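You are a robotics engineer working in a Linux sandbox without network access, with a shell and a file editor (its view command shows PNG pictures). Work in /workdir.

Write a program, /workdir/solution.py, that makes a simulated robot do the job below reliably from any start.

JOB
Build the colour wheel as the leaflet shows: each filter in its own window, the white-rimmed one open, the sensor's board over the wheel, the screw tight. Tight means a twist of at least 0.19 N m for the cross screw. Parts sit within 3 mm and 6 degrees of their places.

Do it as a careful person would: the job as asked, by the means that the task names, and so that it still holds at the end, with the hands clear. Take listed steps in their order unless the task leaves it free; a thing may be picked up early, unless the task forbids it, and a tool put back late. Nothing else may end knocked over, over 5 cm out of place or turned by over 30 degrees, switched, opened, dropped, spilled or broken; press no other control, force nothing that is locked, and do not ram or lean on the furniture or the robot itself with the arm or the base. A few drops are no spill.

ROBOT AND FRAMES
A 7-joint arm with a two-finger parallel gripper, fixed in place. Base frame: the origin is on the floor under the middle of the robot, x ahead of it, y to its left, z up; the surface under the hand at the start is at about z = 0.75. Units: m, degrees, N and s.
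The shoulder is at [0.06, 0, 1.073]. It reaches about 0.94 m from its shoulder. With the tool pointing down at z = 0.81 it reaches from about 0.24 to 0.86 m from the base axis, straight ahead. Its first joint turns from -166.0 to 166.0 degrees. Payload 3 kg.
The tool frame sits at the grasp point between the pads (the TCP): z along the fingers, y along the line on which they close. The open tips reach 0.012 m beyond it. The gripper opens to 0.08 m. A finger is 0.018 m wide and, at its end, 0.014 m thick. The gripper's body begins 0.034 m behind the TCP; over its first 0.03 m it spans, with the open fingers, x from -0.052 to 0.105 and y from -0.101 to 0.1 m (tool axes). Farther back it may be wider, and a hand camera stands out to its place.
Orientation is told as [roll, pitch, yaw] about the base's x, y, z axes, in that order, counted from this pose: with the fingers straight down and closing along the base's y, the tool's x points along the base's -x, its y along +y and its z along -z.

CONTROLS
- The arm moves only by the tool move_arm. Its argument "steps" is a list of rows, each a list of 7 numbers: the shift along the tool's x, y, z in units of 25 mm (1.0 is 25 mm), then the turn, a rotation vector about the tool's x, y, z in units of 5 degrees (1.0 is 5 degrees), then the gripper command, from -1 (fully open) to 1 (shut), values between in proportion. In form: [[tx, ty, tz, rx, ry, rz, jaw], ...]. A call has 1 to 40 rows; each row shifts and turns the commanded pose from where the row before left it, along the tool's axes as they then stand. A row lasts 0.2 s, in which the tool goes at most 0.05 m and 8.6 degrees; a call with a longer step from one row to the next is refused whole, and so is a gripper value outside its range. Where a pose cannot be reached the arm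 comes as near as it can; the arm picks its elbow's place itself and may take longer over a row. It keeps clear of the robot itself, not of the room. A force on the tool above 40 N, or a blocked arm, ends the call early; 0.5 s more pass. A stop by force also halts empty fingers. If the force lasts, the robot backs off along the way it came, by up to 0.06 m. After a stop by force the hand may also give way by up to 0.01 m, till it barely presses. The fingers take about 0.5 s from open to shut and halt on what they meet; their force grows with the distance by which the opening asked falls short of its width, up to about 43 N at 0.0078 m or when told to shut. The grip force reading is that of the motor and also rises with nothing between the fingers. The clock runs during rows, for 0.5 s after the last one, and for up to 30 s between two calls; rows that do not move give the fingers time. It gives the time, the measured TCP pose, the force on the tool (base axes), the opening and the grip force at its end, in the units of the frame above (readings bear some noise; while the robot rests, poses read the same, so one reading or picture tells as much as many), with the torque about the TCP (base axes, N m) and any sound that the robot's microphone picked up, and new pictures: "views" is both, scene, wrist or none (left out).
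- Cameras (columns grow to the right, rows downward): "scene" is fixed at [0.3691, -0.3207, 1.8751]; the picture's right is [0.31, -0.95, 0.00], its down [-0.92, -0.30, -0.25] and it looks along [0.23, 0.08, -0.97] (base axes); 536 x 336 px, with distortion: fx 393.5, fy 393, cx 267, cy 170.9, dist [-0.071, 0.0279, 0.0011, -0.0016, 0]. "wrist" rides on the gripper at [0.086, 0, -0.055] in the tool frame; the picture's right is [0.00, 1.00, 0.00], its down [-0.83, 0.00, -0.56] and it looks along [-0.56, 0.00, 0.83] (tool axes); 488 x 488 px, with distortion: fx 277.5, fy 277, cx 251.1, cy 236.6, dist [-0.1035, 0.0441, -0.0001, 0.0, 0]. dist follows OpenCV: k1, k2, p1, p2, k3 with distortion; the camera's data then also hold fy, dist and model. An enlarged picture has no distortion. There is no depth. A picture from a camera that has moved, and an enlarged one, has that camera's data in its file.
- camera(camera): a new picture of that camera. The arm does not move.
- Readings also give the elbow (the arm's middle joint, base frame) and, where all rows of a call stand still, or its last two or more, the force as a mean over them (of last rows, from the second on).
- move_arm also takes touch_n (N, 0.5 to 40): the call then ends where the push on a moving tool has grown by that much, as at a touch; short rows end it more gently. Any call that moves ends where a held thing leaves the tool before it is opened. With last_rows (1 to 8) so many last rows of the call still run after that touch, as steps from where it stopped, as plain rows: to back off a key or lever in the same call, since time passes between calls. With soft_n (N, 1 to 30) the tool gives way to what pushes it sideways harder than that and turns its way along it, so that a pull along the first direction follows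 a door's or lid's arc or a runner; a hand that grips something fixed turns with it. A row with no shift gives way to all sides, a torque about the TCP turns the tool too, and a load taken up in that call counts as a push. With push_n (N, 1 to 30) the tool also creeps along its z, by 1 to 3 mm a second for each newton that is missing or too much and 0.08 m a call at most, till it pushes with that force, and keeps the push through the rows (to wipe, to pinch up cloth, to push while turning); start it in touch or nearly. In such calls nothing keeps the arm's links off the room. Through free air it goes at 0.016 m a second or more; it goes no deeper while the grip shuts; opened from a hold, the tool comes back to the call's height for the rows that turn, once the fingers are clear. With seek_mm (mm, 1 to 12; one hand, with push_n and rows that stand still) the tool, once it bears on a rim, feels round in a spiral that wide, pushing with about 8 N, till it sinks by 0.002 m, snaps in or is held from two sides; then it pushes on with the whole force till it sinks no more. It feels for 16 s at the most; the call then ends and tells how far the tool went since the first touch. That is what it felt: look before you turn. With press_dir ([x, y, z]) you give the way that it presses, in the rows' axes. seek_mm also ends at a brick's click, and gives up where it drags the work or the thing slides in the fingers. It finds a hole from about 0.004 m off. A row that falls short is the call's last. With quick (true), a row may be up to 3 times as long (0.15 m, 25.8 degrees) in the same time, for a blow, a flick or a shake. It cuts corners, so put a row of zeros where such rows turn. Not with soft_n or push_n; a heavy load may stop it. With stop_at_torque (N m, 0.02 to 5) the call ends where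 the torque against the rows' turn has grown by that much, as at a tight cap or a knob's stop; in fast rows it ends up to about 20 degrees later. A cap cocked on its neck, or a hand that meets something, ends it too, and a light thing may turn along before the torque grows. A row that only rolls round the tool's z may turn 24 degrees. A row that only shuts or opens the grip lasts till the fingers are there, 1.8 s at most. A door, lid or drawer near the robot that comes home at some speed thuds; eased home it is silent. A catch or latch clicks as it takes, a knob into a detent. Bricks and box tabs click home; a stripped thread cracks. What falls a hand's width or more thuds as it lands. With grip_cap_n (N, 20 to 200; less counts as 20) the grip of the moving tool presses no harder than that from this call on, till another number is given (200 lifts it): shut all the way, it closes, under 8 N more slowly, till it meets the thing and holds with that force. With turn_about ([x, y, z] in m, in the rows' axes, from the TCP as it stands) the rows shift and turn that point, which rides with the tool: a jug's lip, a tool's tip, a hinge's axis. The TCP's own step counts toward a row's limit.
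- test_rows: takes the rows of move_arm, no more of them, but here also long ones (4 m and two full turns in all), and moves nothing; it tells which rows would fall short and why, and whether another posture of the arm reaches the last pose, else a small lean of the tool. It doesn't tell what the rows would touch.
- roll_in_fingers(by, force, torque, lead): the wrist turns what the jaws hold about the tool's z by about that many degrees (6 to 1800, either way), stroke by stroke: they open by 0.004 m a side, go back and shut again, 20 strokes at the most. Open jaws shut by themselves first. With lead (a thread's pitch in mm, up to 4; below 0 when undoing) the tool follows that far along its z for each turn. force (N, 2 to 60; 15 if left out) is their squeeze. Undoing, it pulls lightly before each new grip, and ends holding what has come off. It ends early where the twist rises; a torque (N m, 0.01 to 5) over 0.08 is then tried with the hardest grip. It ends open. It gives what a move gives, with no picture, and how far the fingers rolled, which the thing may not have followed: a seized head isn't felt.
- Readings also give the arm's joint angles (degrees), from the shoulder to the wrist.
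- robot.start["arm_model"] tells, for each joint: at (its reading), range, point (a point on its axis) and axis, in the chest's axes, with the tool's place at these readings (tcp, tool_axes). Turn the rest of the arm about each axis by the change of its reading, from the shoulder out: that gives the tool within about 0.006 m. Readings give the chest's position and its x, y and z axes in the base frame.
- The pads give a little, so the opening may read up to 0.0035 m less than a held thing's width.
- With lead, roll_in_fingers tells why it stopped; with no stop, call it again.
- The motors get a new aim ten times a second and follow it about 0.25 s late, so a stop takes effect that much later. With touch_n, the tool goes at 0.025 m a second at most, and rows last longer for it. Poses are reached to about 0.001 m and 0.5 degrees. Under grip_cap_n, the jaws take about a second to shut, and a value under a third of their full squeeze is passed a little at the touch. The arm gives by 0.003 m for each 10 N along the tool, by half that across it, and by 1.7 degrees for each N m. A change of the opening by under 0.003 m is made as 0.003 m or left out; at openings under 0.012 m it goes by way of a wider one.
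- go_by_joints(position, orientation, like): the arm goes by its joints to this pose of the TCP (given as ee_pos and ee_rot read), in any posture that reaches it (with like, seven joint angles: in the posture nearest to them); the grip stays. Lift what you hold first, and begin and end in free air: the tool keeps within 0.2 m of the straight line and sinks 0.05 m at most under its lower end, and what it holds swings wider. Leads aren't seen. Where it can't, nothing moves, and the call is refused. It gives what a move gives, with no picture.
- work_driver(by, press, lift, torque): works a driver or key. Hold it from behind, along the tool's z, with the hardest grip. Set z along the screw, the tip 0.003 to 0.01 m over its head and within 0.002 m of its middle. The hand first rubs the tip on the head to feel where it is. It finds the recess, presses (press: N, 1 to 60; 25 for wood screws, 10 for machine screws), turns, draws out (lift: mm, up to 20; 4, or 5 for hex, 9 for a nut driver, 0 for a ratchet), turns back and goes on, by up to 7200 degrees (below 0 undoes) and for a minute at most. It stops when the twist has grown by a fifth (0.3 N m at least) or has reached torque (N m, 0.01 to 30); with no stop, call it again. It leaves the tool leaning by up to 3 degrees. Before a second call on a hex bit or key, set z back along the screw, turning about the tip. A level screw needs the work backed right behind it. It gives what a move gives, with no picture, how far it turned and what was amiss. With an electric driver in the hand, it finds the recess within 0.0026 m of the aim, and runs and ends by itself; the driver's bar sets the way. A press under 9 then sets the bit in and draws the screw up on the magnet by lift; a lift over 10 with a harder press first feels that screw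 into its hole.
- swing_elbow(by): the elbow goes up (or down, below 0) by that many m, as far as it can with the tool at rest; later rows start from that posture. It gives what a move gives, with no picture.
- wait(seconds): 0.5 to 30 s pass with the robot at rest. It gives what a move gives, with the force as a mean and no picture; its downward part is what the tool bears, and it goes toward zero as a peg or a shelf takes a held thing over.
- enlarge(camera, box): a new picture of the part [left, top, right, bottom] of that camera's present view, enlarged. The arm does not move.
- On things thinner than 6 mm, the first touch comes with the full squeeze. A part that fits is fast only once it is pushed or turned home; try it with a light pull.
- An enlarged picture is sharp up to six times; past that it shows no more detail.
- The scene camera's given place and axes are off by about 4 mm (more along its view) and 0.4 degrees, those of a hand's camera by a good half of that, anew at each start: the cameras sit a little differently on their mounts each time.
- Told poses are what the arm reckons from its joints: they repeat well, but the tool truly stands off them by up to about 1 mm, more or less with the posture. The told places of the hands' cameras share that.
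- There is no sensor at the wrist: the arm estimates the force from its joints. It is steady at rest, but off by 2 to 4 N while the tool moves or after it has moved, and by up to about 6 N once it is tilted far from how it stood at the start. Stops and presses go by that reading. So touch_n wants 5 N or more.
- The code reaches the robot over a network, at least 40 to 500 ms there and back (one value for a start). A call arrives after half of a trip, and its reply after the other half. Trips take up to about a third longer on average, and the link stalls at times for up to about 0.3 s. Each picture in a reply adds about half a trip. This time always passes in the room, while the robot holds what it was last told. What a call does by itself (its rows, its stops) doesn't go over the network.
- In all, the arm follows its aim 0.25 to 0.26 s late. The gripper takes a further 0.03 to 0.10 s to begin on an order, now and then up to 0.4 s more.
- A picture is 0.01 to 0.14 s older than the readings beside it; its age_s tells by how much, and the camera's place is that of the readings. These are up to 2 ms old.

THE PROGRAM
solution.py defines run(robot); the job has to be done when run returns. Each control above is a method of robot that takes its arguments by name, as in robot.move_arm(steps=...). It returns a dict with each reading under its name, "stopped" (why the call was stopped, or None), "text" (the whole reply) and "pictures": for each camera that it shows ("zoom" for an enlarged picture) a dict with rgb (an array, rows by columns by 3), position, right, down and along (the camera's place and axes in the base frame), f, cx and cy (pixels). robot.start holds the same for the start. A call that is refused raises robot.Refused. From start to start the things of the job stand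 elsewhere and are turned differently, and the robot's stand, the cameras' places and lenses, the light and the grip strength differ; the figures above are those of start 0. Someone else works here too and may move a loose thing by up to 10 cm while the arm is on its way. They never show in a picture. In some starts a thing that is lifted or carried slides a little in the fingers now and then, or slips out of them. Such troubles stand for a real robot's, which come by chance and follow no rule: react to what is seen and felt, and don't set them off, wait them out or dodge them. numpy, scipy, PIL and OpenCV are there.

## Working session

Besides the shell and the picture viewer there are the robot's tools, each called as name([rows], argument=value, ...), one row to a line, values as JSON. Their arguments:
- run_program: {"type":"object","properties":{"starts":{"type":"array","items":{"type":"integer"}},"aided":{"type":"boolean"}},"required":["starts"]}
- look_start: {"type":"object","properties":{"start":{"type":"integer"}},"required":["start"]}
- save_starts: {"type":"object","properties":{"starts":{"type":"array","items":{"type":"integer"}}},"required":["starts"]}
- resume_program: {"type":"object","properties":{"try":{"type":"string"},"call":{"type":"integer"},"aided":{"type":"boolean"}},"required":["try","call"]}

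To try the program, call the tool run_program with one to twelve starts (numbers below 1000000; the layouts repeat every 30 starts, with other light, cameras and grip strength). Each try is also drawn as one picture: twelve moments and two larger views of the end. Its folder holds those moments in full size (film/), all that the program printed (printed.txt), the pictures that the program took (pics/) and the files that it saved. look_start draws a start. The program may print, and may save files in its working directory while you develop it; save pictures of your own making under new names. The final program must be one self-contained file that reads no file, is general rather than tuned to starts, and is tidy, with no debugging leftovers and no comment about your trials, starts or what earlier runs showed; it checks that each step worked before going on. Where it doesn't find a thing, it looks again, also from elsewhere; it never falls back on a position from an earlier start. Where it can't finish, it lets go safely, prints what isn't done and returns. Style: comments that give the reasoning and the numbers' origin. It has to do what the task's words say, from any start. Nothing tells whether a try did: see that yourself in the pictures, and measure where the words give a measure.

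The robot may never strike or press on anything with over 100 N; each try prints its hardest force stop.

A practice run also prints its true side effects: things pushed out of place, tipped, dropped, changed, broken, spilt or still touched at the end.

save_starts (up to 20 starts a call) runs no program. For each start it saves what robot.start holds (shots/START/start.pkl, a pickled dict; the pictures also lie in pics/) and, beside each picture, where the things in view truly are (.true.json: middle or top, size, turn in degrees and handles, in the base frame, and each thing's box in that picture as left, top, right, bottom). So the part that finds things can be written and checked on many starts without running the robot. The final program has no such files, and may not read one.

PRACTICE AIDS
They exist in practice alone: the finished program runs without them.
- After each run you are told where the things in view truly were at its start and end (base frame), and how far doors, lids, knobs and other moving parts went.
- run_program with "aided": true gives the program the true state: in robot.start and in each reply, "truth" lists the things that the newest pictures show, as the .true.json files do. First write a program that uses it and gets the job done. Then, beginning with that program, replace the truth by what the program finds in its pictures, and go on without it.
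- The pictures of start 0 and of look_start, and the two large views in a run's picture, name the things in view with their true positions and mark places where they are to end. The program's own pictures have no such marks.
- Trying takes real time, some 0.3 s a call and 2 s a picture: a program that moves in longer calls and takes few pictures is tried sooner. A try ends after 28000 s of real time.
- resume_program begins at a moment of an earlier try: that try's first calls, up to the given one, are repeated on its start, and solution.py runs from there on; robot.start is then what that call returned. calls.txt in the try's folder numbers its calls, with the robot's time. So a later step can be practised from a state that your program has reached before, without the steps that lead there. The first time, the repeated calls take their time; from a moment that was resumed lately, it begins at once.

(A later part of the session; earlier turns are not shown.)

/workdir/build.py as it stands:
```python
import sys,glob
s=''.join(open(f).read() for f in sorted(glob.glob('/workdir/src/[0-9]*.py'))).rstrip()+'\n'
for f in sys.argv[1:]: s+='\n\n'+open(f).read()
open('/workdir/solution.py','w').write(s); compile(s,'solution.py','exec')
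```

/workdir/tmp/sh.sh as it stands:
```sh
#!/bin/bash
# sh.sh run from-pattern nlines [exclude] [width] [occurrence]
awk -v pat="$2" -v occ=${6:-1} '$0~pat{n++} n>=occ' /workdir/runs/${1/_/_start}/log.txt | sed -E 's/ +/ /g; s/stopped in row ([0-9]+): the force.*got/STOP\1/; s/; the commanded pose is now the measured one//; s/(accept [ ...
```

```bash
cd /workdir && sed -i '1i import contextlib' src/10_geometry.py && python3 build.py tmp/x_log.py && cat tmp/x_log.py | head -70
```

```text
# ---- development logging ----
import time as _time, pickle as _pickle, sys as _sys, traceback as _tb
_LOG=open('log.txt','w',buffering=1); _ST={'t':0,'pic':0,'call':0}
def _f(v):
    if isinstance(v,np.ndarray):
        if v.shape==(4,4): return '['+' '.join('%.2f'%x for x in as_six(v))+']'
        return '('+' '.join('%.1f'%x for x in v.ravel()[:6])+')'
    if isinstance(v,Part): return v.name
    if isinstance(v,Blob): return 'blob(%.0f %.0f d%.0f)'%(*v.place[:2],v.size)
    if isinstance(v,(float,np.floating)): return '%.2f'%v
    if isinstance(v,(tuple,list)): return ','.join(_f(x) for x in v[:4])
    if isinstance(v,(View,Job,Hand,Room,Shape)): return ''
    return str(v)
def L(*a): _LOG.write('%6.1f c%d '%(_ST['t'],_ST['call'])+' '.join(_f(x) for x in a)+'\n')
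_print=print
def print(*a): L('PRINT',*a); _print(*a)
def _wrap(cls,name,extra=None):
    if not hasattr(cls,name): return
    f=getattr(cls,name)
    def g(self,*a,**k):
        r=f(self,*a,**k); L(name,*a,'->',r,*(extra(self,a,r) if extra else [])); return r
    setattr(cls,name,g)
_FITS=[]
def _name(shape):
    for k,v in list(globals().items()):
        if v is shape: return k
        if isinstance(v,Part) and v.shape is shape: return k+'.shape'
    for k,v in FILTERS.items():
        if v.shape is shape: return 'FILTERS["%s"].shape'%k
    return 'open_pads()'
def _wrapfit(name):
    f=globals()[name]
    def g(views,shape,*a,**k):
        r=f(views,shape,*a,**k); who=_sys._getframe(1).f_code.co_name
        who={'best_of':'fallen'}.get(who,who)
        if not who.startswith('<') and r[0] is not None:
            L('  fit#%d'%len(_FITS),who,_name(shape),r[1],r[0]); _FITS.append(([(v.picture,v.pose,[(_name(s),p) for s,p in v.blockers[1:]],v.state) for v in views[:3]],_name(shape),r[0],r[1],who))
        return r
    globals()[name]=g
_wrapfit('fit'); _wrapfit('best_fit')
_vi=View.__init__
def _vinit(self,picture,c):
    _vi(self,picture,c); self.picture={**picture,'rgb':cv2.imencode('.png',np.asarray(picture['rgb'],np.uint8))[1]}; self.state=dict(_ST)
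View.__init__=_vinit
View.__getstate__=lambda s:{k:v for k,v in s.__dict__.items() if k not in('tone','picture')}
_CL=[c for c in list(globals().values()) if isinstance(c,type) and c.__name__ in ('Job','Finder','Handler','Assembly','Screwing','Fitter')]
_w1=_wrap
def _wrap(cls,name,extra=None):
    for c in (_CL if cls is Job else [cls]):
        if name in c.__dict__: _w1(c,name,extra)
for _n in ('recognise','pin_down','find','find_socket','place','park','lower','tighten','review','measure_screw','straighten','best_turn'): _wrap(Job,_n)
_gi=Grip.__init__
def _ginit(s,part,*a,**k): _gi(s,part,*a,**k); s.n=[int(x) for x in a]
Grip.__init__=_ginit; Grip.__str__=lambda s:''
_wrap(Job,'choose_grip',lambda s,a,r:['GRIP',repr(r.n),'twist',s.hand.twist(a[0]@r.tool),'spare',s.hand.spare_reach(a[0]@r.tool),'clear',s.room.clearance(a[0]@r.tool,r.opening)] if r is not None else [])
_wrap(Job,'measure_held',lambda s,a,r:[FINGERS_DOWN@s.held,'gap',s.hand.gap])
_wrap(Job,'steer',lambda s,a,r:['miss',inv(a[0])@s.hand.pose])
_wrap(Room,'accept',lambda s,a,r:['off',inv(s.seat(a[0]))@a[1]])
_wrap(Hand,'align',lambda s,a,r:[s.correction])
_wrap(Job,'survey',lambda s,a,r:[s.room.stand]+list(s.room.fixtures.values())+s.room.blobs)
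_wrap(Hand,'calibrate',lambda s,a,r:[s.correction])
def _names():
    d={}
    for k,v in list(globals().items()):
        if isinstance(v,(Shape,Part)): d[k]=v
        if isinstance(v,Part): d[k+'.shape']=v.shape
        if isinstance(v,type) and v.__module__==Job.__module__: d[k]=v
    d.update({'F'+k:v for k,v in FILTERS.items()}); d.update({'FS'+k:v.shape for k,v in FILTERS.items()}); return d
def save_state(job):
    ids={id(v):k for k,v in _names().items()}
```

run_program(starts=[101,103,96,107,106,78,79,80,83,84])

```text
start 101: the program ran to its end; ended at 1357 s after 563 calls; force stops 0; side effects: none; picture: runs/042_start101/film.png
truly, at the start (base frame, m): shaft spacer middle [0.733, 0.252, 0.756], turned -131.0 degrees; wheel disc middle [0.538, 0.359, 0.757], turned 89.0 degrees; red filter middle [0.632, -0.174, 0.758], turned -98.0 degrees; orange filter middle [0.806, -0.011, 0.758], turned 84.0 degrees; yellow filter middle [0.352, -0.238, 0.758], turned 99.0 degrees; green filter middle [0.765, 0.07, 0.758], turned 133.0 degrees; teal filter middle [0.5, -0.061, 0.758], turned 51.0 degrees; blue filter middle [0.441, -0.098, 0.758], turned 29.0 degrees; purple filter middle [0.6, -0.244, 0.758], turned 125.0 degrees; pink filter middle [0.489, 0.113, 0.758], turned -129.0 degrees; retaining disc middle [0.675, 0.449, 0.756], turned 64.0 degrees; home sensor middle [0.785, 0.34, 0.764], turned 90.0 degrees; cooling fan middle [0.69, 0.561, 0.757], turned -24.0 degrees; cross screw middle [0.492, -0.125, 0.759], turned -154.0 degrees
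truly, at the end (base frame, m): wheel disc middle [0.625, 0.15, 0.814], turned -89.0 degrees; red filter middle [0.588, 0.118, 0.813], turned -37.0 degrees; orange filter middle [0.618, 0.101, 0.813], turned 94.0 degrees; yellow filter middle [0.651, 0.108, 0.813], turned 149.0 degrees; green filter middle [0.673, 0.134, 0.813], turned -177.0 degrees; teal filter middle [0.672, 0.168, 0.813], turned 102.0 degrees; blue filter middle [0.65, 0.194, 0.813], turned 31.0 degrees; purple filter middle [0.615, 0.199, 0.813], turned 155.0 degrees; pink filter middle [0.587, 0.182, 0.813], turned -78.0 degrees; retaining disc middle [0.625, 0.15, 0.827], turned 46.0 degrees; home sensor middle [0.617, 0.07, 0.809], turned -90.0 degrees; cooling fan middle [0.675, 0.047, 0.803], turned 0.0 degrees; cross screw middle [0.625, 0.15, 0.828], turned 78.0 degrees; screw holder middle [0.695, -0.06, 0.758], turned -90.0 degrees; leaflet middle [0.972, 0.101, 0.883], turned -83.0 degrees; cross screwdriver middle [0.739, -0.202, 0.851], turned -90.0 degrees
retaining disc: it is no longer where it was
The colour wheel is built.

start 103: the program ran to its end; ended at 1780 s after 757 calls; force stops 0; side effects: none; picture: runs/042_start103/film.png
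truly, at the start (base frame, m): shaft spacer middle [0.661, 0.535, 0.756], turned -33.0 degrees; wheel disc middle [0.35, 0.288, 0.757], turned 148.0 degrees; red filter middle [0.57, 0.201, 0.758], turned 100.0 degrees; orange filter middle [0.725, -0.059, 0.758], turned -27.0 degrees; yellow filter middle [0.864, 0.134, 0.758], turned 65.0 degrees; green filter middle [0.463, 0.213, 0.758], turned 153.0 degrees; teal filter middle [0.709, 0.175, 0.758], turned -70.0 degrees; blue filter middle [0.806, 0.163, 0.758], turned 140.0 degrees; purple filter middle [0.776, 0.058, 0.758], turned -155.0 degrees; pink filter middle [0.84, 0.242, 0.758], turned 120.0 degrees; retaining disc middle [0.333, 0.626, 0.756], turned 79.0 degrees; home sensor middle [0.397, 0.697, 0.764], turned -22.0 degrees; cooling fan middle [0.501, 0.604, 0.757], turned 31.0 degrees; cross screw middle [0.634, 0.189, 0.759], turned -105.0 degrees
truly, at the end (base frame, m): wheel disc middle [0.584, 0.371, 0.814], turned -44.0 degrees; red filter middle [0.58, 0.321, 0.813], turned 5.0 degrees; orange filter middle [0.613, 0.331, 0.813], turned 9.0 degrees; yellow filter middle [0.632, 0.359, 0.813], turned 121.0 degrees; green filter middle [0.628, 0.393, 0.813], turned 159.0 degrees; teal filter middle [0.603, 0.417, 0.813], turned -14.0 degrees; blue filter middle [0.57, 0.419, 0.813], turned 156.0 degrees; purple filter middle [0.542, 0.399, 0.813], turned -119.0 degrees; pink filter middle [0.534, 0.366, 0.813], turned 157.0 degrees; retaining disc middle [0.583, 0.371, 0.827], turned 45.0 degrees; home sensor middle [0.634, 0.309, 0.809], turned -45.0 degrees; cooling fan middle [0.691, 0.334, 0.803], turned -45.0 degrees; cross screw middle [0.583, 0.371, 0.828], turned -179.0 degrees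; screw holder middle [0.776, 0.266, 0.758], turned -47.0 degrees; leaflet middle [0.82, 0.614, 0.883], turned -49.0 degrees; cross screwdriver middle [0.933, 0.2, 0.851], turned -19.0 degrees
screwdriver: it is not in the fingers
The colour wheel is built.

start 96: the program ran to its end; ended at 1209 s after 610 calls; force stops 0; side effects: none; picture: runs/042_start96/film.png
truly, at the start (base frame, m): shaft spacer middle [0.468, 0.682, 0.756], turned 144.0 degrees; wheel disc middle [0.219, 0.466, 0.757], turned 40.0 degrees; red filter middle [0.769, 0.071, 0.758], turned -154.0 degrees; orange filter middle [0.786, 0.189, 0.758], turned 95.0 degrees; yellow filter middle [0.385, 0.266, 0.758], turned -18.0 degrees; green filter middle [0.447, 0.308, 0.758], turned 13.0 degrees; teal filter middle [0.557, 0.187, 0.758], turned -27.0 degrees; blue filter middle [0.563, 0.281, 0.758], turned -31.0 degrees; purple filter middle [0.38, 0.351, 0.758], turned -150.0 degrees; pink filter middle [0.589, 0.09, 0.758], turned 25.0 degrees; retaining disc middle [0.335, 0.71, 0.756], turned 31.0 degrees; home sensor middle [0.354, 0.546, 0.764], turned -38.0 degrees; cooling fan middle [0.158, 0.621, 0.757], turned 129.0 degrees; cross screw middle [0.641, 0.288, 0.759], turned -15.0 degrees; screw holder middle [0.675, 0.378, 0.758], turned -45.0 degrees
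truly, at the end (base frame, m): wheel disc middle [0.478, 0.477, 0.814], turned -47.0 degrees; red filter middle [0.471, 0.427, 0.813], turned 157.0 degrees; orange filter middle [0.505, 0.435, 0.813], turned -102.0 degrees; yellow filter middle [0.525, 0.462, 0.813], turned -15.0 degrees; green filter middle [0.523, 0.496, 0.813], turned 26.0 degrees; teal filter middle [0.5, 0.522, 0.813], turned -104.0 degrees; blue filter middle [0.467, 0.526, 0.813], turned -28.0 degrees; purple filter middle [0.438, 0.507, 0.813], turned -127.0 degrees; pink filter middle [0.427, 0.475, 0.813], turned 70.0 degrees; retaining disc middle [0.478, 0.477, 0.827], turned 18.0 degrees; home sensor middle [0.528, 0.415, 0.809], turned -45.0 degrees; cooling fan middle [0.586, 0.44, 0.803], turned 45.0 degrees; cross screw middle [0.477, 0.477, 0.828], turned -72.0 degrees; screw holder middle [0.674, 0.374, 0.758], turned -44.0 degrees; cross screwdriver middle [0.815, 0.401, 0.851], turned -51.0 degrees; leaflet middle [0.716, 0.728, 0.883], turned -33.0 degrees
orange filter: stopped in row 9: the held thing left the tool; the commanded pose is now the measured one
The colour wheel is built.

start 107: the program ran to its end; ended at 1248 s after 618 calls; force stops 0; side effects: none; picture: runs/042_start107/film.png
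truly, at the start (base frame, m): shaft spacer middle [0.478, 0.634, 0.756], turned -159.0 degrees; wheel disc middle [0.283, 0.544, 0.757], turned -47.0 degrees; red filter middle [0.48, 0.224, 0.758], turned 148.0 degrees; orange filter middle [0.691, 0.453, 0.758], turned 178.0 degrees; yellow filter middle [0.422, 0.36, 0.758], turned 156.0 degrees; green filter middle [0.774, 0.284, 0.758], turned -31.0 degrees; teal filter middle [0.754, 0.232, 0.758], turned 117.0 degrees; blue filter middle [0.671, 0.052, 0.758], turned -69.0 degrees; purple filter middle [0.62, 0.218, 0.758], turned 146.0 degrees; pink filter middle [0.352, 0.373, 0.758], turned 35.0 degrees; retaining disc middle [0.427, 0.717, 0.756], turned -41.0 degrees; home sensor middle [0.284, 0.757, 0.764], turned 2.0 degrees; cooling fan middle [0.389, 0.609, 0.757], turned -18.0 degrees; cross screw middle [0.617, 0.573, 0.759], turned 36.0 degrees
truly, at the end (base frame, m): wheel disc middle [0.477, 0.477, 0.814], turned -44.0 degrees; red filter middle [0.474, 0.427, 0.813], turned -129.0 degrees; orange filter middle [0.506, 0.437, 0.813], turned 94.0 degrees; yellow filter middle [0.526, 0.465, 0.813], turned 62.0 degrees; green filter middle [0.523, 0.498, 0.813], turned -42.0 degrees; teal filter middle [0.498, 0.523, 0.813], turned -167.0 degrees; blue filter middle [0.464, 0.525, 0.813], turned 56.0 degrees; purple filter middle [0.436, 0.505, 0.813], turned 133.0 degrees; pink filter middle [0.427, 0.472, 0.813], turned -160.0 degrees; retaining disc middle [0.477, 0.477, 0.827], turned -38.0 degrees; home sensor middle [0.528, 0.415, 0.809], turned -45.0 degrees; cooling fan middle [0.585, 0.44, 0.802], turned -135.0 degrees; cross screw middle [0.477, 0.477, 0.828], turned -161.0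 degrees; cross screwdriver middle [0.782, 0.401, 0.851], turned -49.0 degrees; leaflet middle [0.677, 0.72, 0.883], turned -39.0 degrees; screw holder middle [0.672, 0.376, 0.758], turned -44.0 degrees
The colour wheel is built.

start 106: the program ran to its end; ended at 1200 s after 620 calls; force stops 0; side effects: none; picture: runs/042_start106/film.png
truly, at the start (base frame, m): shaft spacer middle [0.263, 0.638, 0.756], turned 49.0 degrees; wheel disc middle [0.241, 0.449, 0.757], turned 122.0 degrees; red filter middle [0.532, 0.21, 0.758], turned 11.0 degrees; orange filter middle [0.658, 0.295, 0.758], turned -129.0 degrees; yellow filter middle [0.778, 0.247, 0.758], turned 63.0 degrees; green filter middle [0.755, 0.191, 0.758], turned 92.0 degrees; teal filter middle [0.698, 0.032, 0.758], turned -47.0 degrees; blue filter middle [0.717, 0.487, 0.758], turned 167.0 degrees; purple filter middle [0.596, 0.27, 0.758], turned -64.0 degrees; pink filter middle [0.402, 0.319, 0.758], turned -15.0 degrees; retaining disc middle [0.488, 0.636, 0.756], turned -8.0 degrees; home sensor middle [0.29, 0.677, 0.764], turned -162.0 degrees; cooling fan middle [0.349, 0.737, 0.757], turned -109.0 degrees; cross screw middle [0.662, 0.503, 0.759], turned -32.0 degrees; cross screwdriver middle [0.797, 0.391, 0.851], turned -37.0 degrees; screw holder middle [0.711, 0.343, 0.758], turned -45.0 degrees
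truly, at the end (base frame, m): wheel disc middle [0.513, 0.442, 0.814], turned -45.0 degrees; red filter middle [0.508, 0.392, 0.813], turned 126.0 degrees; orange filter middle [0.541, 0.401, 0.813], turned -155.0 degrees; yellow filter middle [0.56, 0.429, 0.813], turned 88.0 degrees; green filter middle [0.558, 0.463, 0.813], turned 117.0 degrees; teal filter middle [0.534, 0.487, 0.813], turned -111.0 degrees; blue filter middle [0.5, 0.491, 0.813], turned 64.0 degrees; purple filter middle [0.471, 0.471, 0.813], turned -70.0 degrees; pink filter middle [0.463, 0.438, 0.813], turned 0.0 degrees; retaining disc middle [0.512, 0.442, 0.827], turned -38.0 degrees; home sensor middle [0.564, 0.38, 0.809], turned -45.0 degrees; cooling fan middle [0.621, 0.404, 0.803], turned -135.0 degrees; cross screw middle [0.513, 0.442, 0.828], turned 137.0 degrees; cross screwdriver middle [0.8, 0.391, 0.851], turned -52.0 degrees; screw holder middle [0.708, 0.339, 0.758], turned -45.0 degrees; leaflet middle [0.737, 0.712, 0.883], turned -40.0 degrees
retaining disc: it is no longer where it was
The colour wheel is built.

start 78: the program ran to its end; ended at 1065 s after 523 calls; force stops 0; side effects: none; picture: runs/042_start78/film.png
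truly, at the start (base frame, m): shaft spacer middle [0.787, 0.14, 0.756], turned 88.0 degrees; wheel disc middle [0.543, 0.255, 0.757], turned -66.0 degrees; red filter middle [0.772, 0.046, 0.758], turned 106.0 degrees; orange filter middle [0.456, -0.24, 0.758], turned -176.0 degrees; yellow filter middle [0.536, -0.133, 0.758], turned -20.0 degrees; green filter middle [0.485, -0.459, 0.758], turned -39.0 degrees; teal filter middle [0.756, -0.143, 0.758], turned 146.0 degrees; blue filter middle [0.528, -0.197, 0.758], turned 31.0 degrees; purple filter middle [0.596, -0.182, 0.758], turned -109.0 degrees; pink filter middle [0.509, -0.3, 0.758], turned -56.0 degrees; retaining disc middle [0.75, 0.27, 0.756], turned 130.0 degrees; home sensor middle [0.456, 0.395, 0.764], turned 30.0 degrees; cooling fan middle [0.681, 0.439, 0.757], turned 127.0 degrees; cross screw middle [0.582, -0.309, 0.759], turned 90.0 degrees; screw holder middle [0.695, -0.16, 0.758], turned -90.0 degrees; cross screwdriver middle [0.762, -0.283, 0.851], turned -82.0 degrees
truly, at the end (base frame, m): wheel disc middle [0.625, 0.05, 0.814], turned -90.0 degrees; red filter middle [0.586, 0.019, 0.813], turned -137.0 degrees; orange filter middle [0.616, 0.002, 0.813], turned -147.0 degrees; yellow filter middle [0.649, 0.007, 0.813], turned 0.0 degrees; green filter middle [0.671, 0.033, 0.813], turned 10.0 degrees; teal filter middle [0.672, 0.067, 0.813], turned -84.0 degrees; blue filter middle [0.65, 0.093, 0.813], turned 40.0 degrees; purple filter middle [0.616, 0.099, 0.813], turned -100.0 degrees; pink filter middle [0.587, 0.083, 0.813], turned -148.0 degrees; retaining disc middle [0.625, 0.05, 0.827], turned 107.0 degrees; home sensor middle [0.617, -0.03, 0.809], turned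 -90.0 degrees; cooling fan middle [0.675, -0.053, 0.803], turned 90.0 degrees; cross screw middle [0.625, 0.05, 0.828], turned -65.0 degrees; screw holder middle [0.695, -0.16, 0.758], turned -90.0 degrees; leaflet middle [0.957, 0.158, 0.883], turned -81.0 degrees; cross screwdriver middle [0.763, -0.285, 0.851], turned -88.0 degrees
The colour wheel is built.

start 79: the program ran to its end; ended at 1183 s after 569 calls; force stops 0; side effects: none; picture: runs/042_start79/film.png
truly, at the start (base frame, m): shaft spacer middle [0.157, 0.784, 0.756], turned 42.0 degrees; wheel disc middle [0.265, 0.541, 0.757], turned 135.0 degrees; red filter middle [0.606, 0.29, 0.758], turned 36.0 degrees; orange filter middle [0.648, 0.333, 0.758], turned -134.0 degrees; yellow filter middle [0.464, 0.293, 0.758], turned 53.0 degrees; green filter middle [0.619, 0.542, 0.758], turned -77.0 degrees; teal filter middle [0.634, 0.113, 0.758], turned 12.0 degrees; blue filter middle [0.611, 0.19, 0.758], turned 78.0 degrees; purple filter middle [0.388, 0.348, 0.758], turned -78.0 degrees; pink filter middle [0.428, 0.617, 0.758], turned -105.0 degrees; retaining disc middle [0.402, 0.757, 0.756], turned -128.0 degrees; home sensor middle [0.337, 0.713, 0.764], turned -96.0 degrees; cooling fan middle [0.458, 0.686, 0.757], turned -8.0 degrees; cross screw middle [0.589, 0.334, 0.759], turned -35.0 degrees
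truly, at the end (base frame, m): wheel disc middle [0.478, 0.477, 0.814], turned -43.0 degrees; red filter middle [0.475, 0.427, 0.813], turned 163.0 degrees; orange filter middle [0.508, 0.437, 0.813], turned 44.0 degrees; yellow filter middle [0.526, 0.466, 0.813], turned 51.0 degrees; green filter middle [0.522, 0.5, 0.813], turned -39.0 degrees; teal filter middle [0.497, 0.523, 0.813], turned -80.0 degrees; blue filter middle [0.463, 0.525, 0.813], turned 95.0 degrees; purple filter middle [0.436, 0.504, 0.813], turned -71.0 degrees; pink filter middle [0.428, 0.471, 0.813], turned -87.0 degrees; retaining disc middle [0.478, 0.477, 0.827], turned -118.0 degrees; home sensor middle [0.529, 0.415, 0.809], turned -45.0 degrees; cooling fan middle [0.586, 0.44, 0.803], turned -45.0 degrees; cross screw middle [0.477, 0.477, 0.828], turned 15.0 degrees; screw holder middle [0.674, 0.376, 0.758], turned -44.0 degrees; leaflet middle [0.658, 0.784, 0.883], turned -38.0 degrees; cross screwdriver middle [0.808, 0.281, 0.851], turned -29.0 degrees
The colour wheel is built.

start 80: the program ran to its end; ended at 1555 s after 756 calls; force stops 0; side effects: none; picture: runs/042_start80/film.png
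truly, at the start (base frame, m): shaft spacer middle [0.691, 0.018, 0.756], turned 57.0 degrees; wheel disc middle [0.433, -0.214, 0.757], turned -134.0 degrees; red filter middle [0.794, -0.35, 0.758], turned 121.0 degrees; orange filter middle [0.64, -0.445, 0.758], turned 165.0 degrees; yellow filter middle [0.375, -0.374, 0.758], turned 149.0 degrees; green filter middle [0.544, -0.416, 0.758], turned -34.0 degrees; teal filter middle [0.578, -0.493, 0.758], turned 137.0 degrees; blue filter middle [0.361, -0.431, 0.758], turned -103.0 degrees; purple filter middle [0.759, -0.201, 0.758], turned -167.0 degrees; pink filter middle [0.512, -0.525, 0.758], turned -151.0 degrees; retaining disc middle [0.734, 0.11, 0.756], turned 70.0 degrees; home sensor middle [0.567, 0.18, 0.764], turned -149.0 degrees; cooling fan middle [0.495, 0.257, 0.757], turned -43.0 degrees; cross screw middle [0.478, -0.604, 0.759], turned 175.0 degrees
truly, at the end (base frame, m): wheel disc middle [0.625, -0.15, 0.814], turned -93.0 degrees; red filter middle [0.586, -0.181, 0.813], turned 168.0 degrees; orange filter middle [0.615, -0.199, 0.813], turned -173.0 degrees; yellow filter middle [0.649, -0.195, 0.813], turned 147.0 degrees; green filter middle [0.671, -0.169, 0.813], turned -145.0 degrees; teal filter middle [0.673, -0.135, 0.813], turned -158.0 degrees; blue filter middle [0.652, -0.108, 0.813], turned -66.0 degrees; purple filter middle [0.619, -0.101, 0.813], turned -139.0 degrees; pink filter middle [0.589, -0.117, 0.813], turned -124.0 degrees; retaining disc middle [0.625, -0.15, 0.827], turned 48.0 degrees; home sensor middle [0.617, -0.23, 0.809], turned -90.0 degrees; cooling fan middle [0.675, -0.253, 0.803], turned -90.0 degrees; cross screw middle [0.625,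 -0.15, 0.828], turned -113.0 degrees; screw holder middle [0.689, -0.359, 0.758], turned -90.0 degrees; leaflet middle [0.964, -0.088, 0.883], turned -92.0 degrees; cross screwdriver middle [0.769, -0.498, 0.851], turned 154.0 degrees
orange filter: it is no longer where it was
orange filter: stopped in row 7: the held thing left the tool; the commanded pose is now the measured one
teal filter: stopped in row 7: the held thing left the tool; the commanded pose is now the measured one
screwdriver: it is not in the fingers
Not done: the green filter is not on its seat.

start 83: the program ran to its end; ended at 1090 s after 507 calls; force stops 0; side effects: none; picture: runs/042_start83/film.png
truly, at the start (base frame, m): shaft spacer middle [0.744, 0.112, 0.756], turned -64.0 degrees; wheel disc middle [0.431, 0.312, 0.757], turned 31.0 degrees; red filter middle [0.523, -0.04, 0.758], turned -144.0 degrees; orange filter middle [0.499, 0.075, 0.758], turned -110.0 degrees; yellow filter middle [0.752, -0.08, 0.758], turned 111.0 degrees; green filter middle [0.458, 0.018, 0.758], turned -180.0 degrees; teal filter middle [0.611, -0.175, 0.758], turned 16.0 degrees; blue filter middle [0.796, -0.01, 0.758], turned 138.0 degrees; purple filter middle [0.404, -0.139, 0.758], turned 38.0 degrees; pink filter middle [0.802, 0.105, 0.758], turned 118.0 degrees; retaining disc middle [0.786, 0.316, 0.756], turned 110.0 degrees; home sensor middle [0.796, 0.194, 0.764], turned -156.0 degrees; cooling fan middle [0.624, 0.491, 0.757], turned -43.0 degrees
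truly, at the end (base frame, m): wheel disc middle [0.625, 0.15, 0.814], turned -91.0 degrees; red filter middle [0.586, 0.119, 0.813], turned -75.0 degrees; orange filter middle [0.615, 0.101, 0.813], turned -71.0 degrees; yellow filter middle [0.649, 0.107, 0.813], turned -140.0 degrees; green filter middle [0.671, 0.133, 0.813], turned -170.0 degrees; teal filter middle [0.672, 0.167, 0.813], turned 76.0 degrees; blue filter middle [0.65, 0.193, 0.813], turned 48.0 degrees; purple filter middle [0.617, 0.199, 0.813], turned 37.0 degrees; pink filter middle [0.587, 0.183, 0.813], turned 138.0 degrees; retaining disc middle [0.625, 0.15, 0.827], turned 100.0 degrees; home sensor middle [0.617, 0.07, 0.809], turned -90.0 degrees; cooling fan middle [0.675, 0.047, 0.802], turned 0.0 degrees; cross screw middle [0.625, 0.15, 0.828], turned -174.0 degrees; screw holder middle [0.695, -0.06, 0.758], turned -90.0 degrees; leaflet middle [0.993, 0.149, 0.883], turned -94.0 degrees; cross screwdriver middle [0.768, -0.196, 0.851], turned -74.0 degrees
The colour wheel is built.

start 84: the program ran to its end; ended at 1241 s after 594 calls; force stops 0; side effects: none; picture: runs/042_start84/film.png
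truly, at the start (base frame, m): shaft spacer middle [0.492, -0.183, 0.756], turned -131.0 degrees; wheel disc middle [0.454, -0.042, 0.757], turned -108.0 degrees; red filter middle [0.659, -0.42, 0.758], turned 179.0 degrees; orange filter middle [0.512, -0.442, 0.758], turned -77.0 degrees; yellow filter middle [0.66, -0.541, 0.758], turned 108.0 degrees; green filter middle [0.579, -0.511, 0.758], turned -95.0 degrees; teal filter middle [0.383, -0.595, 0.758], turned -97.0 degrees; blue filter middle [0.572, -0.401, 0.758], turned -56.0 degrees; purple filter middle [0.476, -0.275, 0.758], turned 149.0 degrees; pink filter middle [0.534, -0.629, 0.758], turned -76.0 degrees; retaining disc middle [0.75, 0.076, 0.756], turned 152.0 degrees; home sensor middle [0.46, 0.323, 0.764], turned -26.0 degrees; cooling fan middle [0.464, 0.198, 0.757], turned 41.0 degrees
truly, at the end (base frame, m): wheel disc middle [0.625, -0.15, 0.814], turned -89.0 degrees; red filter middle [0.587, -0.183, 0.813], turned 180.0 degrees; orange filter middle [0.617, -0.2, 0.813], turned -56.0 degrees; yellow filter middle [0.651, -0.192, 0.813], turned 150.0 degrees; green filter middle [0.672, -0.166, 0.813], turned -63.0 degrees; teal filter middle [0.671, -0.132, 0.813], turned -136.0 degrees; blue filter middle [0.648, -0.106, 0.813], turned -54.0 degrees; purple filter middle [0.615, -0.101, 0.813], turned 168.0 degrees; pink filter middle [0.586, -0.119, 0.813], turned 105.0 degrees; retaining disc middle [0.625, -0.15, 0.827], turned 132.0 degrees; home sensor middle [0.617, -0.23, 0.809], turned -90.0 degrees; cooling fan middle [0.675, -0.253, 0.802], turned 0.0 degrees; cross screw middle [0.625, -0.15, 0.828], turned -82.0 degrees; screw holder middle [0.693, -0.357,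 0.758], turned -91.0 degrees; leaflet middle [0.973, -0.121, 0.883], turned -82.0 degrees; cross screwdriver middle [0.78, -0.494, 0.851], turned -36.0 degrees
shaft spacer: it is no longer where it was
The colour wheel is built.
```

```bash
cd /workdir; for r in runs/042_start*; do echo "== $r"; grep -E "accept wheel|straighten|tighten|measure_screw" $r/log.txt | tail -9 | sed -E 's/ +/ /g; s/accept wheel disc \[[^]]*\] -> (True|False) off \[[-0-9.]+ [-0-9.]+ [-0-9.]+ [-0-9.]+ [-0-9.]+ /W/; s/^ ?[0-9.]+ c[0-9]+ //; s/ -> None//' | tr '\n' ' ' | cut -c1-300; echo; done; tmp/sh.sh 042_80 "measure_screw" 200 "fit#|steer|move|lower|enlarge" 150 2 | grep -E "accept (wheel|green)|PRINT|review" | head -20
```

```text
== runs/042_start101
W1.46] straighten >>> tighten tighten fit#145 measure_screw DISC.shape 0.67 [625.38 149.51 822.15 0.17 -0.10 -90.06] measure_screw -> 5.77 W1.13] W0.99] W0.97] 

== runs/042_start103
straighten >>> tighten >>> tighten tighten fit#224 measure_screw DISC.shape 0.59 [582.67 371.91 821.56 -0.01 -0.04 -44.95] measure_screw -> 5.97 W1.16] W1.06] W1.09] 

== runs/042_start106
W-0.17] straighten >>> tighten tighten fit#164 measure_screw DISC.shape 0.64 [512.03 441.29 822.79 0.17 -0.09 -44.86] measure_screw -> 5.80 W-0.19] W-0.28] W-0.11] 

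== runs/042_start107
W1.11] straighten >>> tighten tighten fit#179 measure_screw DISC.shape 0.59 [476.30 476.87 822.44 0.10 0.11 -45.00] measure_screw -> 5.78 W0.95] W0.92] W0.83] 

== runs/042_start78
W0.02] straighten >>> tighten tighten fit#137 measure_screw DISC.shape 0.65 [625.44 51.39 821.64 0.09 -0.02 -90.00] measure_screw -> 5.84 W-0.05] W-0.27] W-0.15] 

== runs/042_start79
W1.93] straighten >>> tighten tighten fit#155 measure_screw DISC.shape 0.55 [477.41 478.42 822.28 0.01 -0.10 -44.93] measure_screw -> 5.79 W2.53] W2.19] W2.42] 

== runs/042_start80
W-0.15] straighten >>> tighten tighten fit#265 measure_screw DISC.shape 0.59 [624.11 -149.95 822.90 0.06 -0.19 -90.07] measure_screw -> 5.53 W-2.29] W-2.98] W-3.05] 

== runs/042_start83
W-0.16] straighten >>> tighten tighten fit#127 measure_screw DISC.shape 0.46 [625.90 149.67 822.50 0.02 -0.17 -89.92] measure_screw -> 5.92 W-0.70] W-0.96] W-0.49] 

== runs/042_start84
W1.20] straighten >>> tighten tighten fit#167 measure_screw DISC.shape 0.77 [625.98 -148.76 822.09 0.11 0.13 -89.86] measure_screw -> 5.82 W1.34] W1.28] W1.26] 

== runs/042_start96
W-0.12] straighten >>> tighten tighten fit#179 measure_screw DISC.shape 0.44 [476.00 477.52 821.31 -0.02 0.01 -44.86] measure_screw -> 5.93 W-1.98] W-2.24] W-2.36] 

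 738.1 c425 accept wheel disc  -> True off [0.40 0.61 -0.95 -0.59 0.06 -0.99]
 738.1 c425 accept green filter  -> True off [0.00 -0.70 1.40 0.10 0.20 -19.91]
 738.1 c425 review -> 
 770.9 c435 accept wheel disc  -> True off [0.55 0.63 -0.91 -0.67 0.20 -0.15]
 770.9 c435 accept green filter  -> True off [-0.04 -0.91 1.66 0.15 0.34 -19.91]
 770.9 c435 review -> 
1146.1 c552 PRINT screwdriver: it is not in the fingers
1425.4 c693 accept wheel disc  -> True off [0.44 0.64 -1.27 -0.78 0.08 -2.29]
1425.4 c693 accept green filter  -> True off [0.06 -0.84 1.65 0.72 0.55 -19.91]
1425.4 c693 review -> 
1520.9 c748 accept wheel disc  -> True off [0.60 0.55 -1.34 -0.89 0.35 -2.98]
1520.9 c748 accept green filter  -> True off [-0.78 -0.66 2.03 1.46 -0.14 -19.91]
1520.9 c748 review -> 
1540.4 c755 accept wheel disc  -> True off [0.67 0.49 -1.31 -0.78 0.39 -3.05]
1540.4 c755 accept green filter  -> False off [-0.92 -0.84 2.09 0.55 -0.27 -19.92]
1540.4 c755 review -> green filter
1554.9 c756 PRINT Not done: the green filter is not on its seat.
```

```bash
cd /workdir && for r in runs/04[012]_start*; do echo -n "${r#runs/}: "; awk '/measure_screw/{n++} n>=1' $r/log.txt | grep -E "accept wheel|>>> tighten" | sed -E 's/ +/ /g; s/accept wheel disc \[[^]]*\] -> (True|False) off \[[-0-9.]+ [-0-9.]+ [-0-9.]+ [-0-9.]+ [-0-9.]+ //; s/^ ?[0-9.]+ c[0-9]+ //; s/ -> None//; s/>>> tighten/T/; s/[0-9]\]//' | tr '\n' ' ' | cut -c1-120; echo; done; grep -n "entry\|^WHEEL\|^FILTERS" src/30_things.py | head -20
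```

```text
040_start60: T -3.0 -0.8 0.1 -0.2 

040_start62: T 2.1 -0.5 -0.4 -0.5 

040_start63: T 1.3 1.5 1.4 

040_start65: T -0.4 -0.4 -0.4 

040_start81: T 2.3 

040_start82: T 1.5 0.3 0.0 0.6 

040_start86: T -2.4 -1.1 -1.1 -1.0 

040_start89: T 3.1 -0.1 0.0 -0.1 

041_start111: T -0.8 -0.8 -0.8 

041_start64: T -2.9 -0.6 -0.3 -0.2 

041_start66: T -3.3 -0.1 -0.2 -0.2 

041_start68: T 0.2 0.2 0.4 

041_start70: T -0.7 -2.1 -2.1 

041_start71: 
041_start73: 
041_start75: T 1.2 0.9 1.0 

041_start76: T -6.2 -5.2 -4.2 -3.2 -2.0 -0.5 -0.5 -0.5 

041_start77: T -3.5 -0.8 -0.8 -0.5 

042_start101: 1.4 T 1.1 0.9 0.9 

042_start103: 0.3 T -3.4 -3.4 -2.1 -0.5 1.3 T T 1.1 1.0 1.0 

042_start106: -0.1 T -0.1 -0.2 -0.1 

042_start107: 2.4 -0.3 -0.2 1.1 T 0.9 0.9 0.8 

042_start78: 2.8 0.0 T -0.0 -0.2 -0.1 

042_start79: -3.5 2.2 1.9 T 2.5 2.1 2.4 

042_start80: -0.9 -0.1 T -2.2 -2.9 -3.0 

042_start83: -0.1 T -0.7 -0.9 -0.4 

042_start84: 1.2 T 1.3 1.2 1.2 

042_start96: -4.2 -0.1 T -1.9 -2.2 -2.3 

141:    entry, clear: how far above the seat it can first catch on something, and
147:    def __init__(self, name, shape, paint, width, tips, seat, entry, clear, period=0, faces=0):
150:        self.seat, self.entry, self.clear = shift(*seat), entry, clear
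164:              width=24, tips=2.5, seat=(0, 0, PLATE_TOP), entry=26, clear=37)
165:WHEEL = Part("wheel disc", wheel_shape(),
167:             width=28, tips=6, seat=(0, 0, 57), entry=14, clear=25, period=360)
168:WHEEL_PLAY = 16         # its bore's flat lets it turn this far each way on the shaft
170:FILTERS = {colour: Part(colour + " filter", filter_shape(), [(FILTER_SKIN, FILTER_TESTS[colour])],
171:                        width=28, tips=7.5, seat=(*window(k + 1), 55), entry=6, clear=17)
177:            width=24, tips=3.5, seat=(0, 0, 72), entry=10, clear=10)
184:             width=11, tips=12, seat=(0, 0, 75.3), entry=6.7, clear=9)
186:           width=41, tips=3.5, seat=(103, 50, PLATE_TOP), entry=8, clear=8, period=90, faces=90)
189:              width=24, tips=8, seat=(85, -8, PLATE_TOP), entry=8, clear=8, period=360, faces=90)
192:              width=28, tips=155, seat=(0, 0, 6), entry=64, clear=64, faces=60)
```

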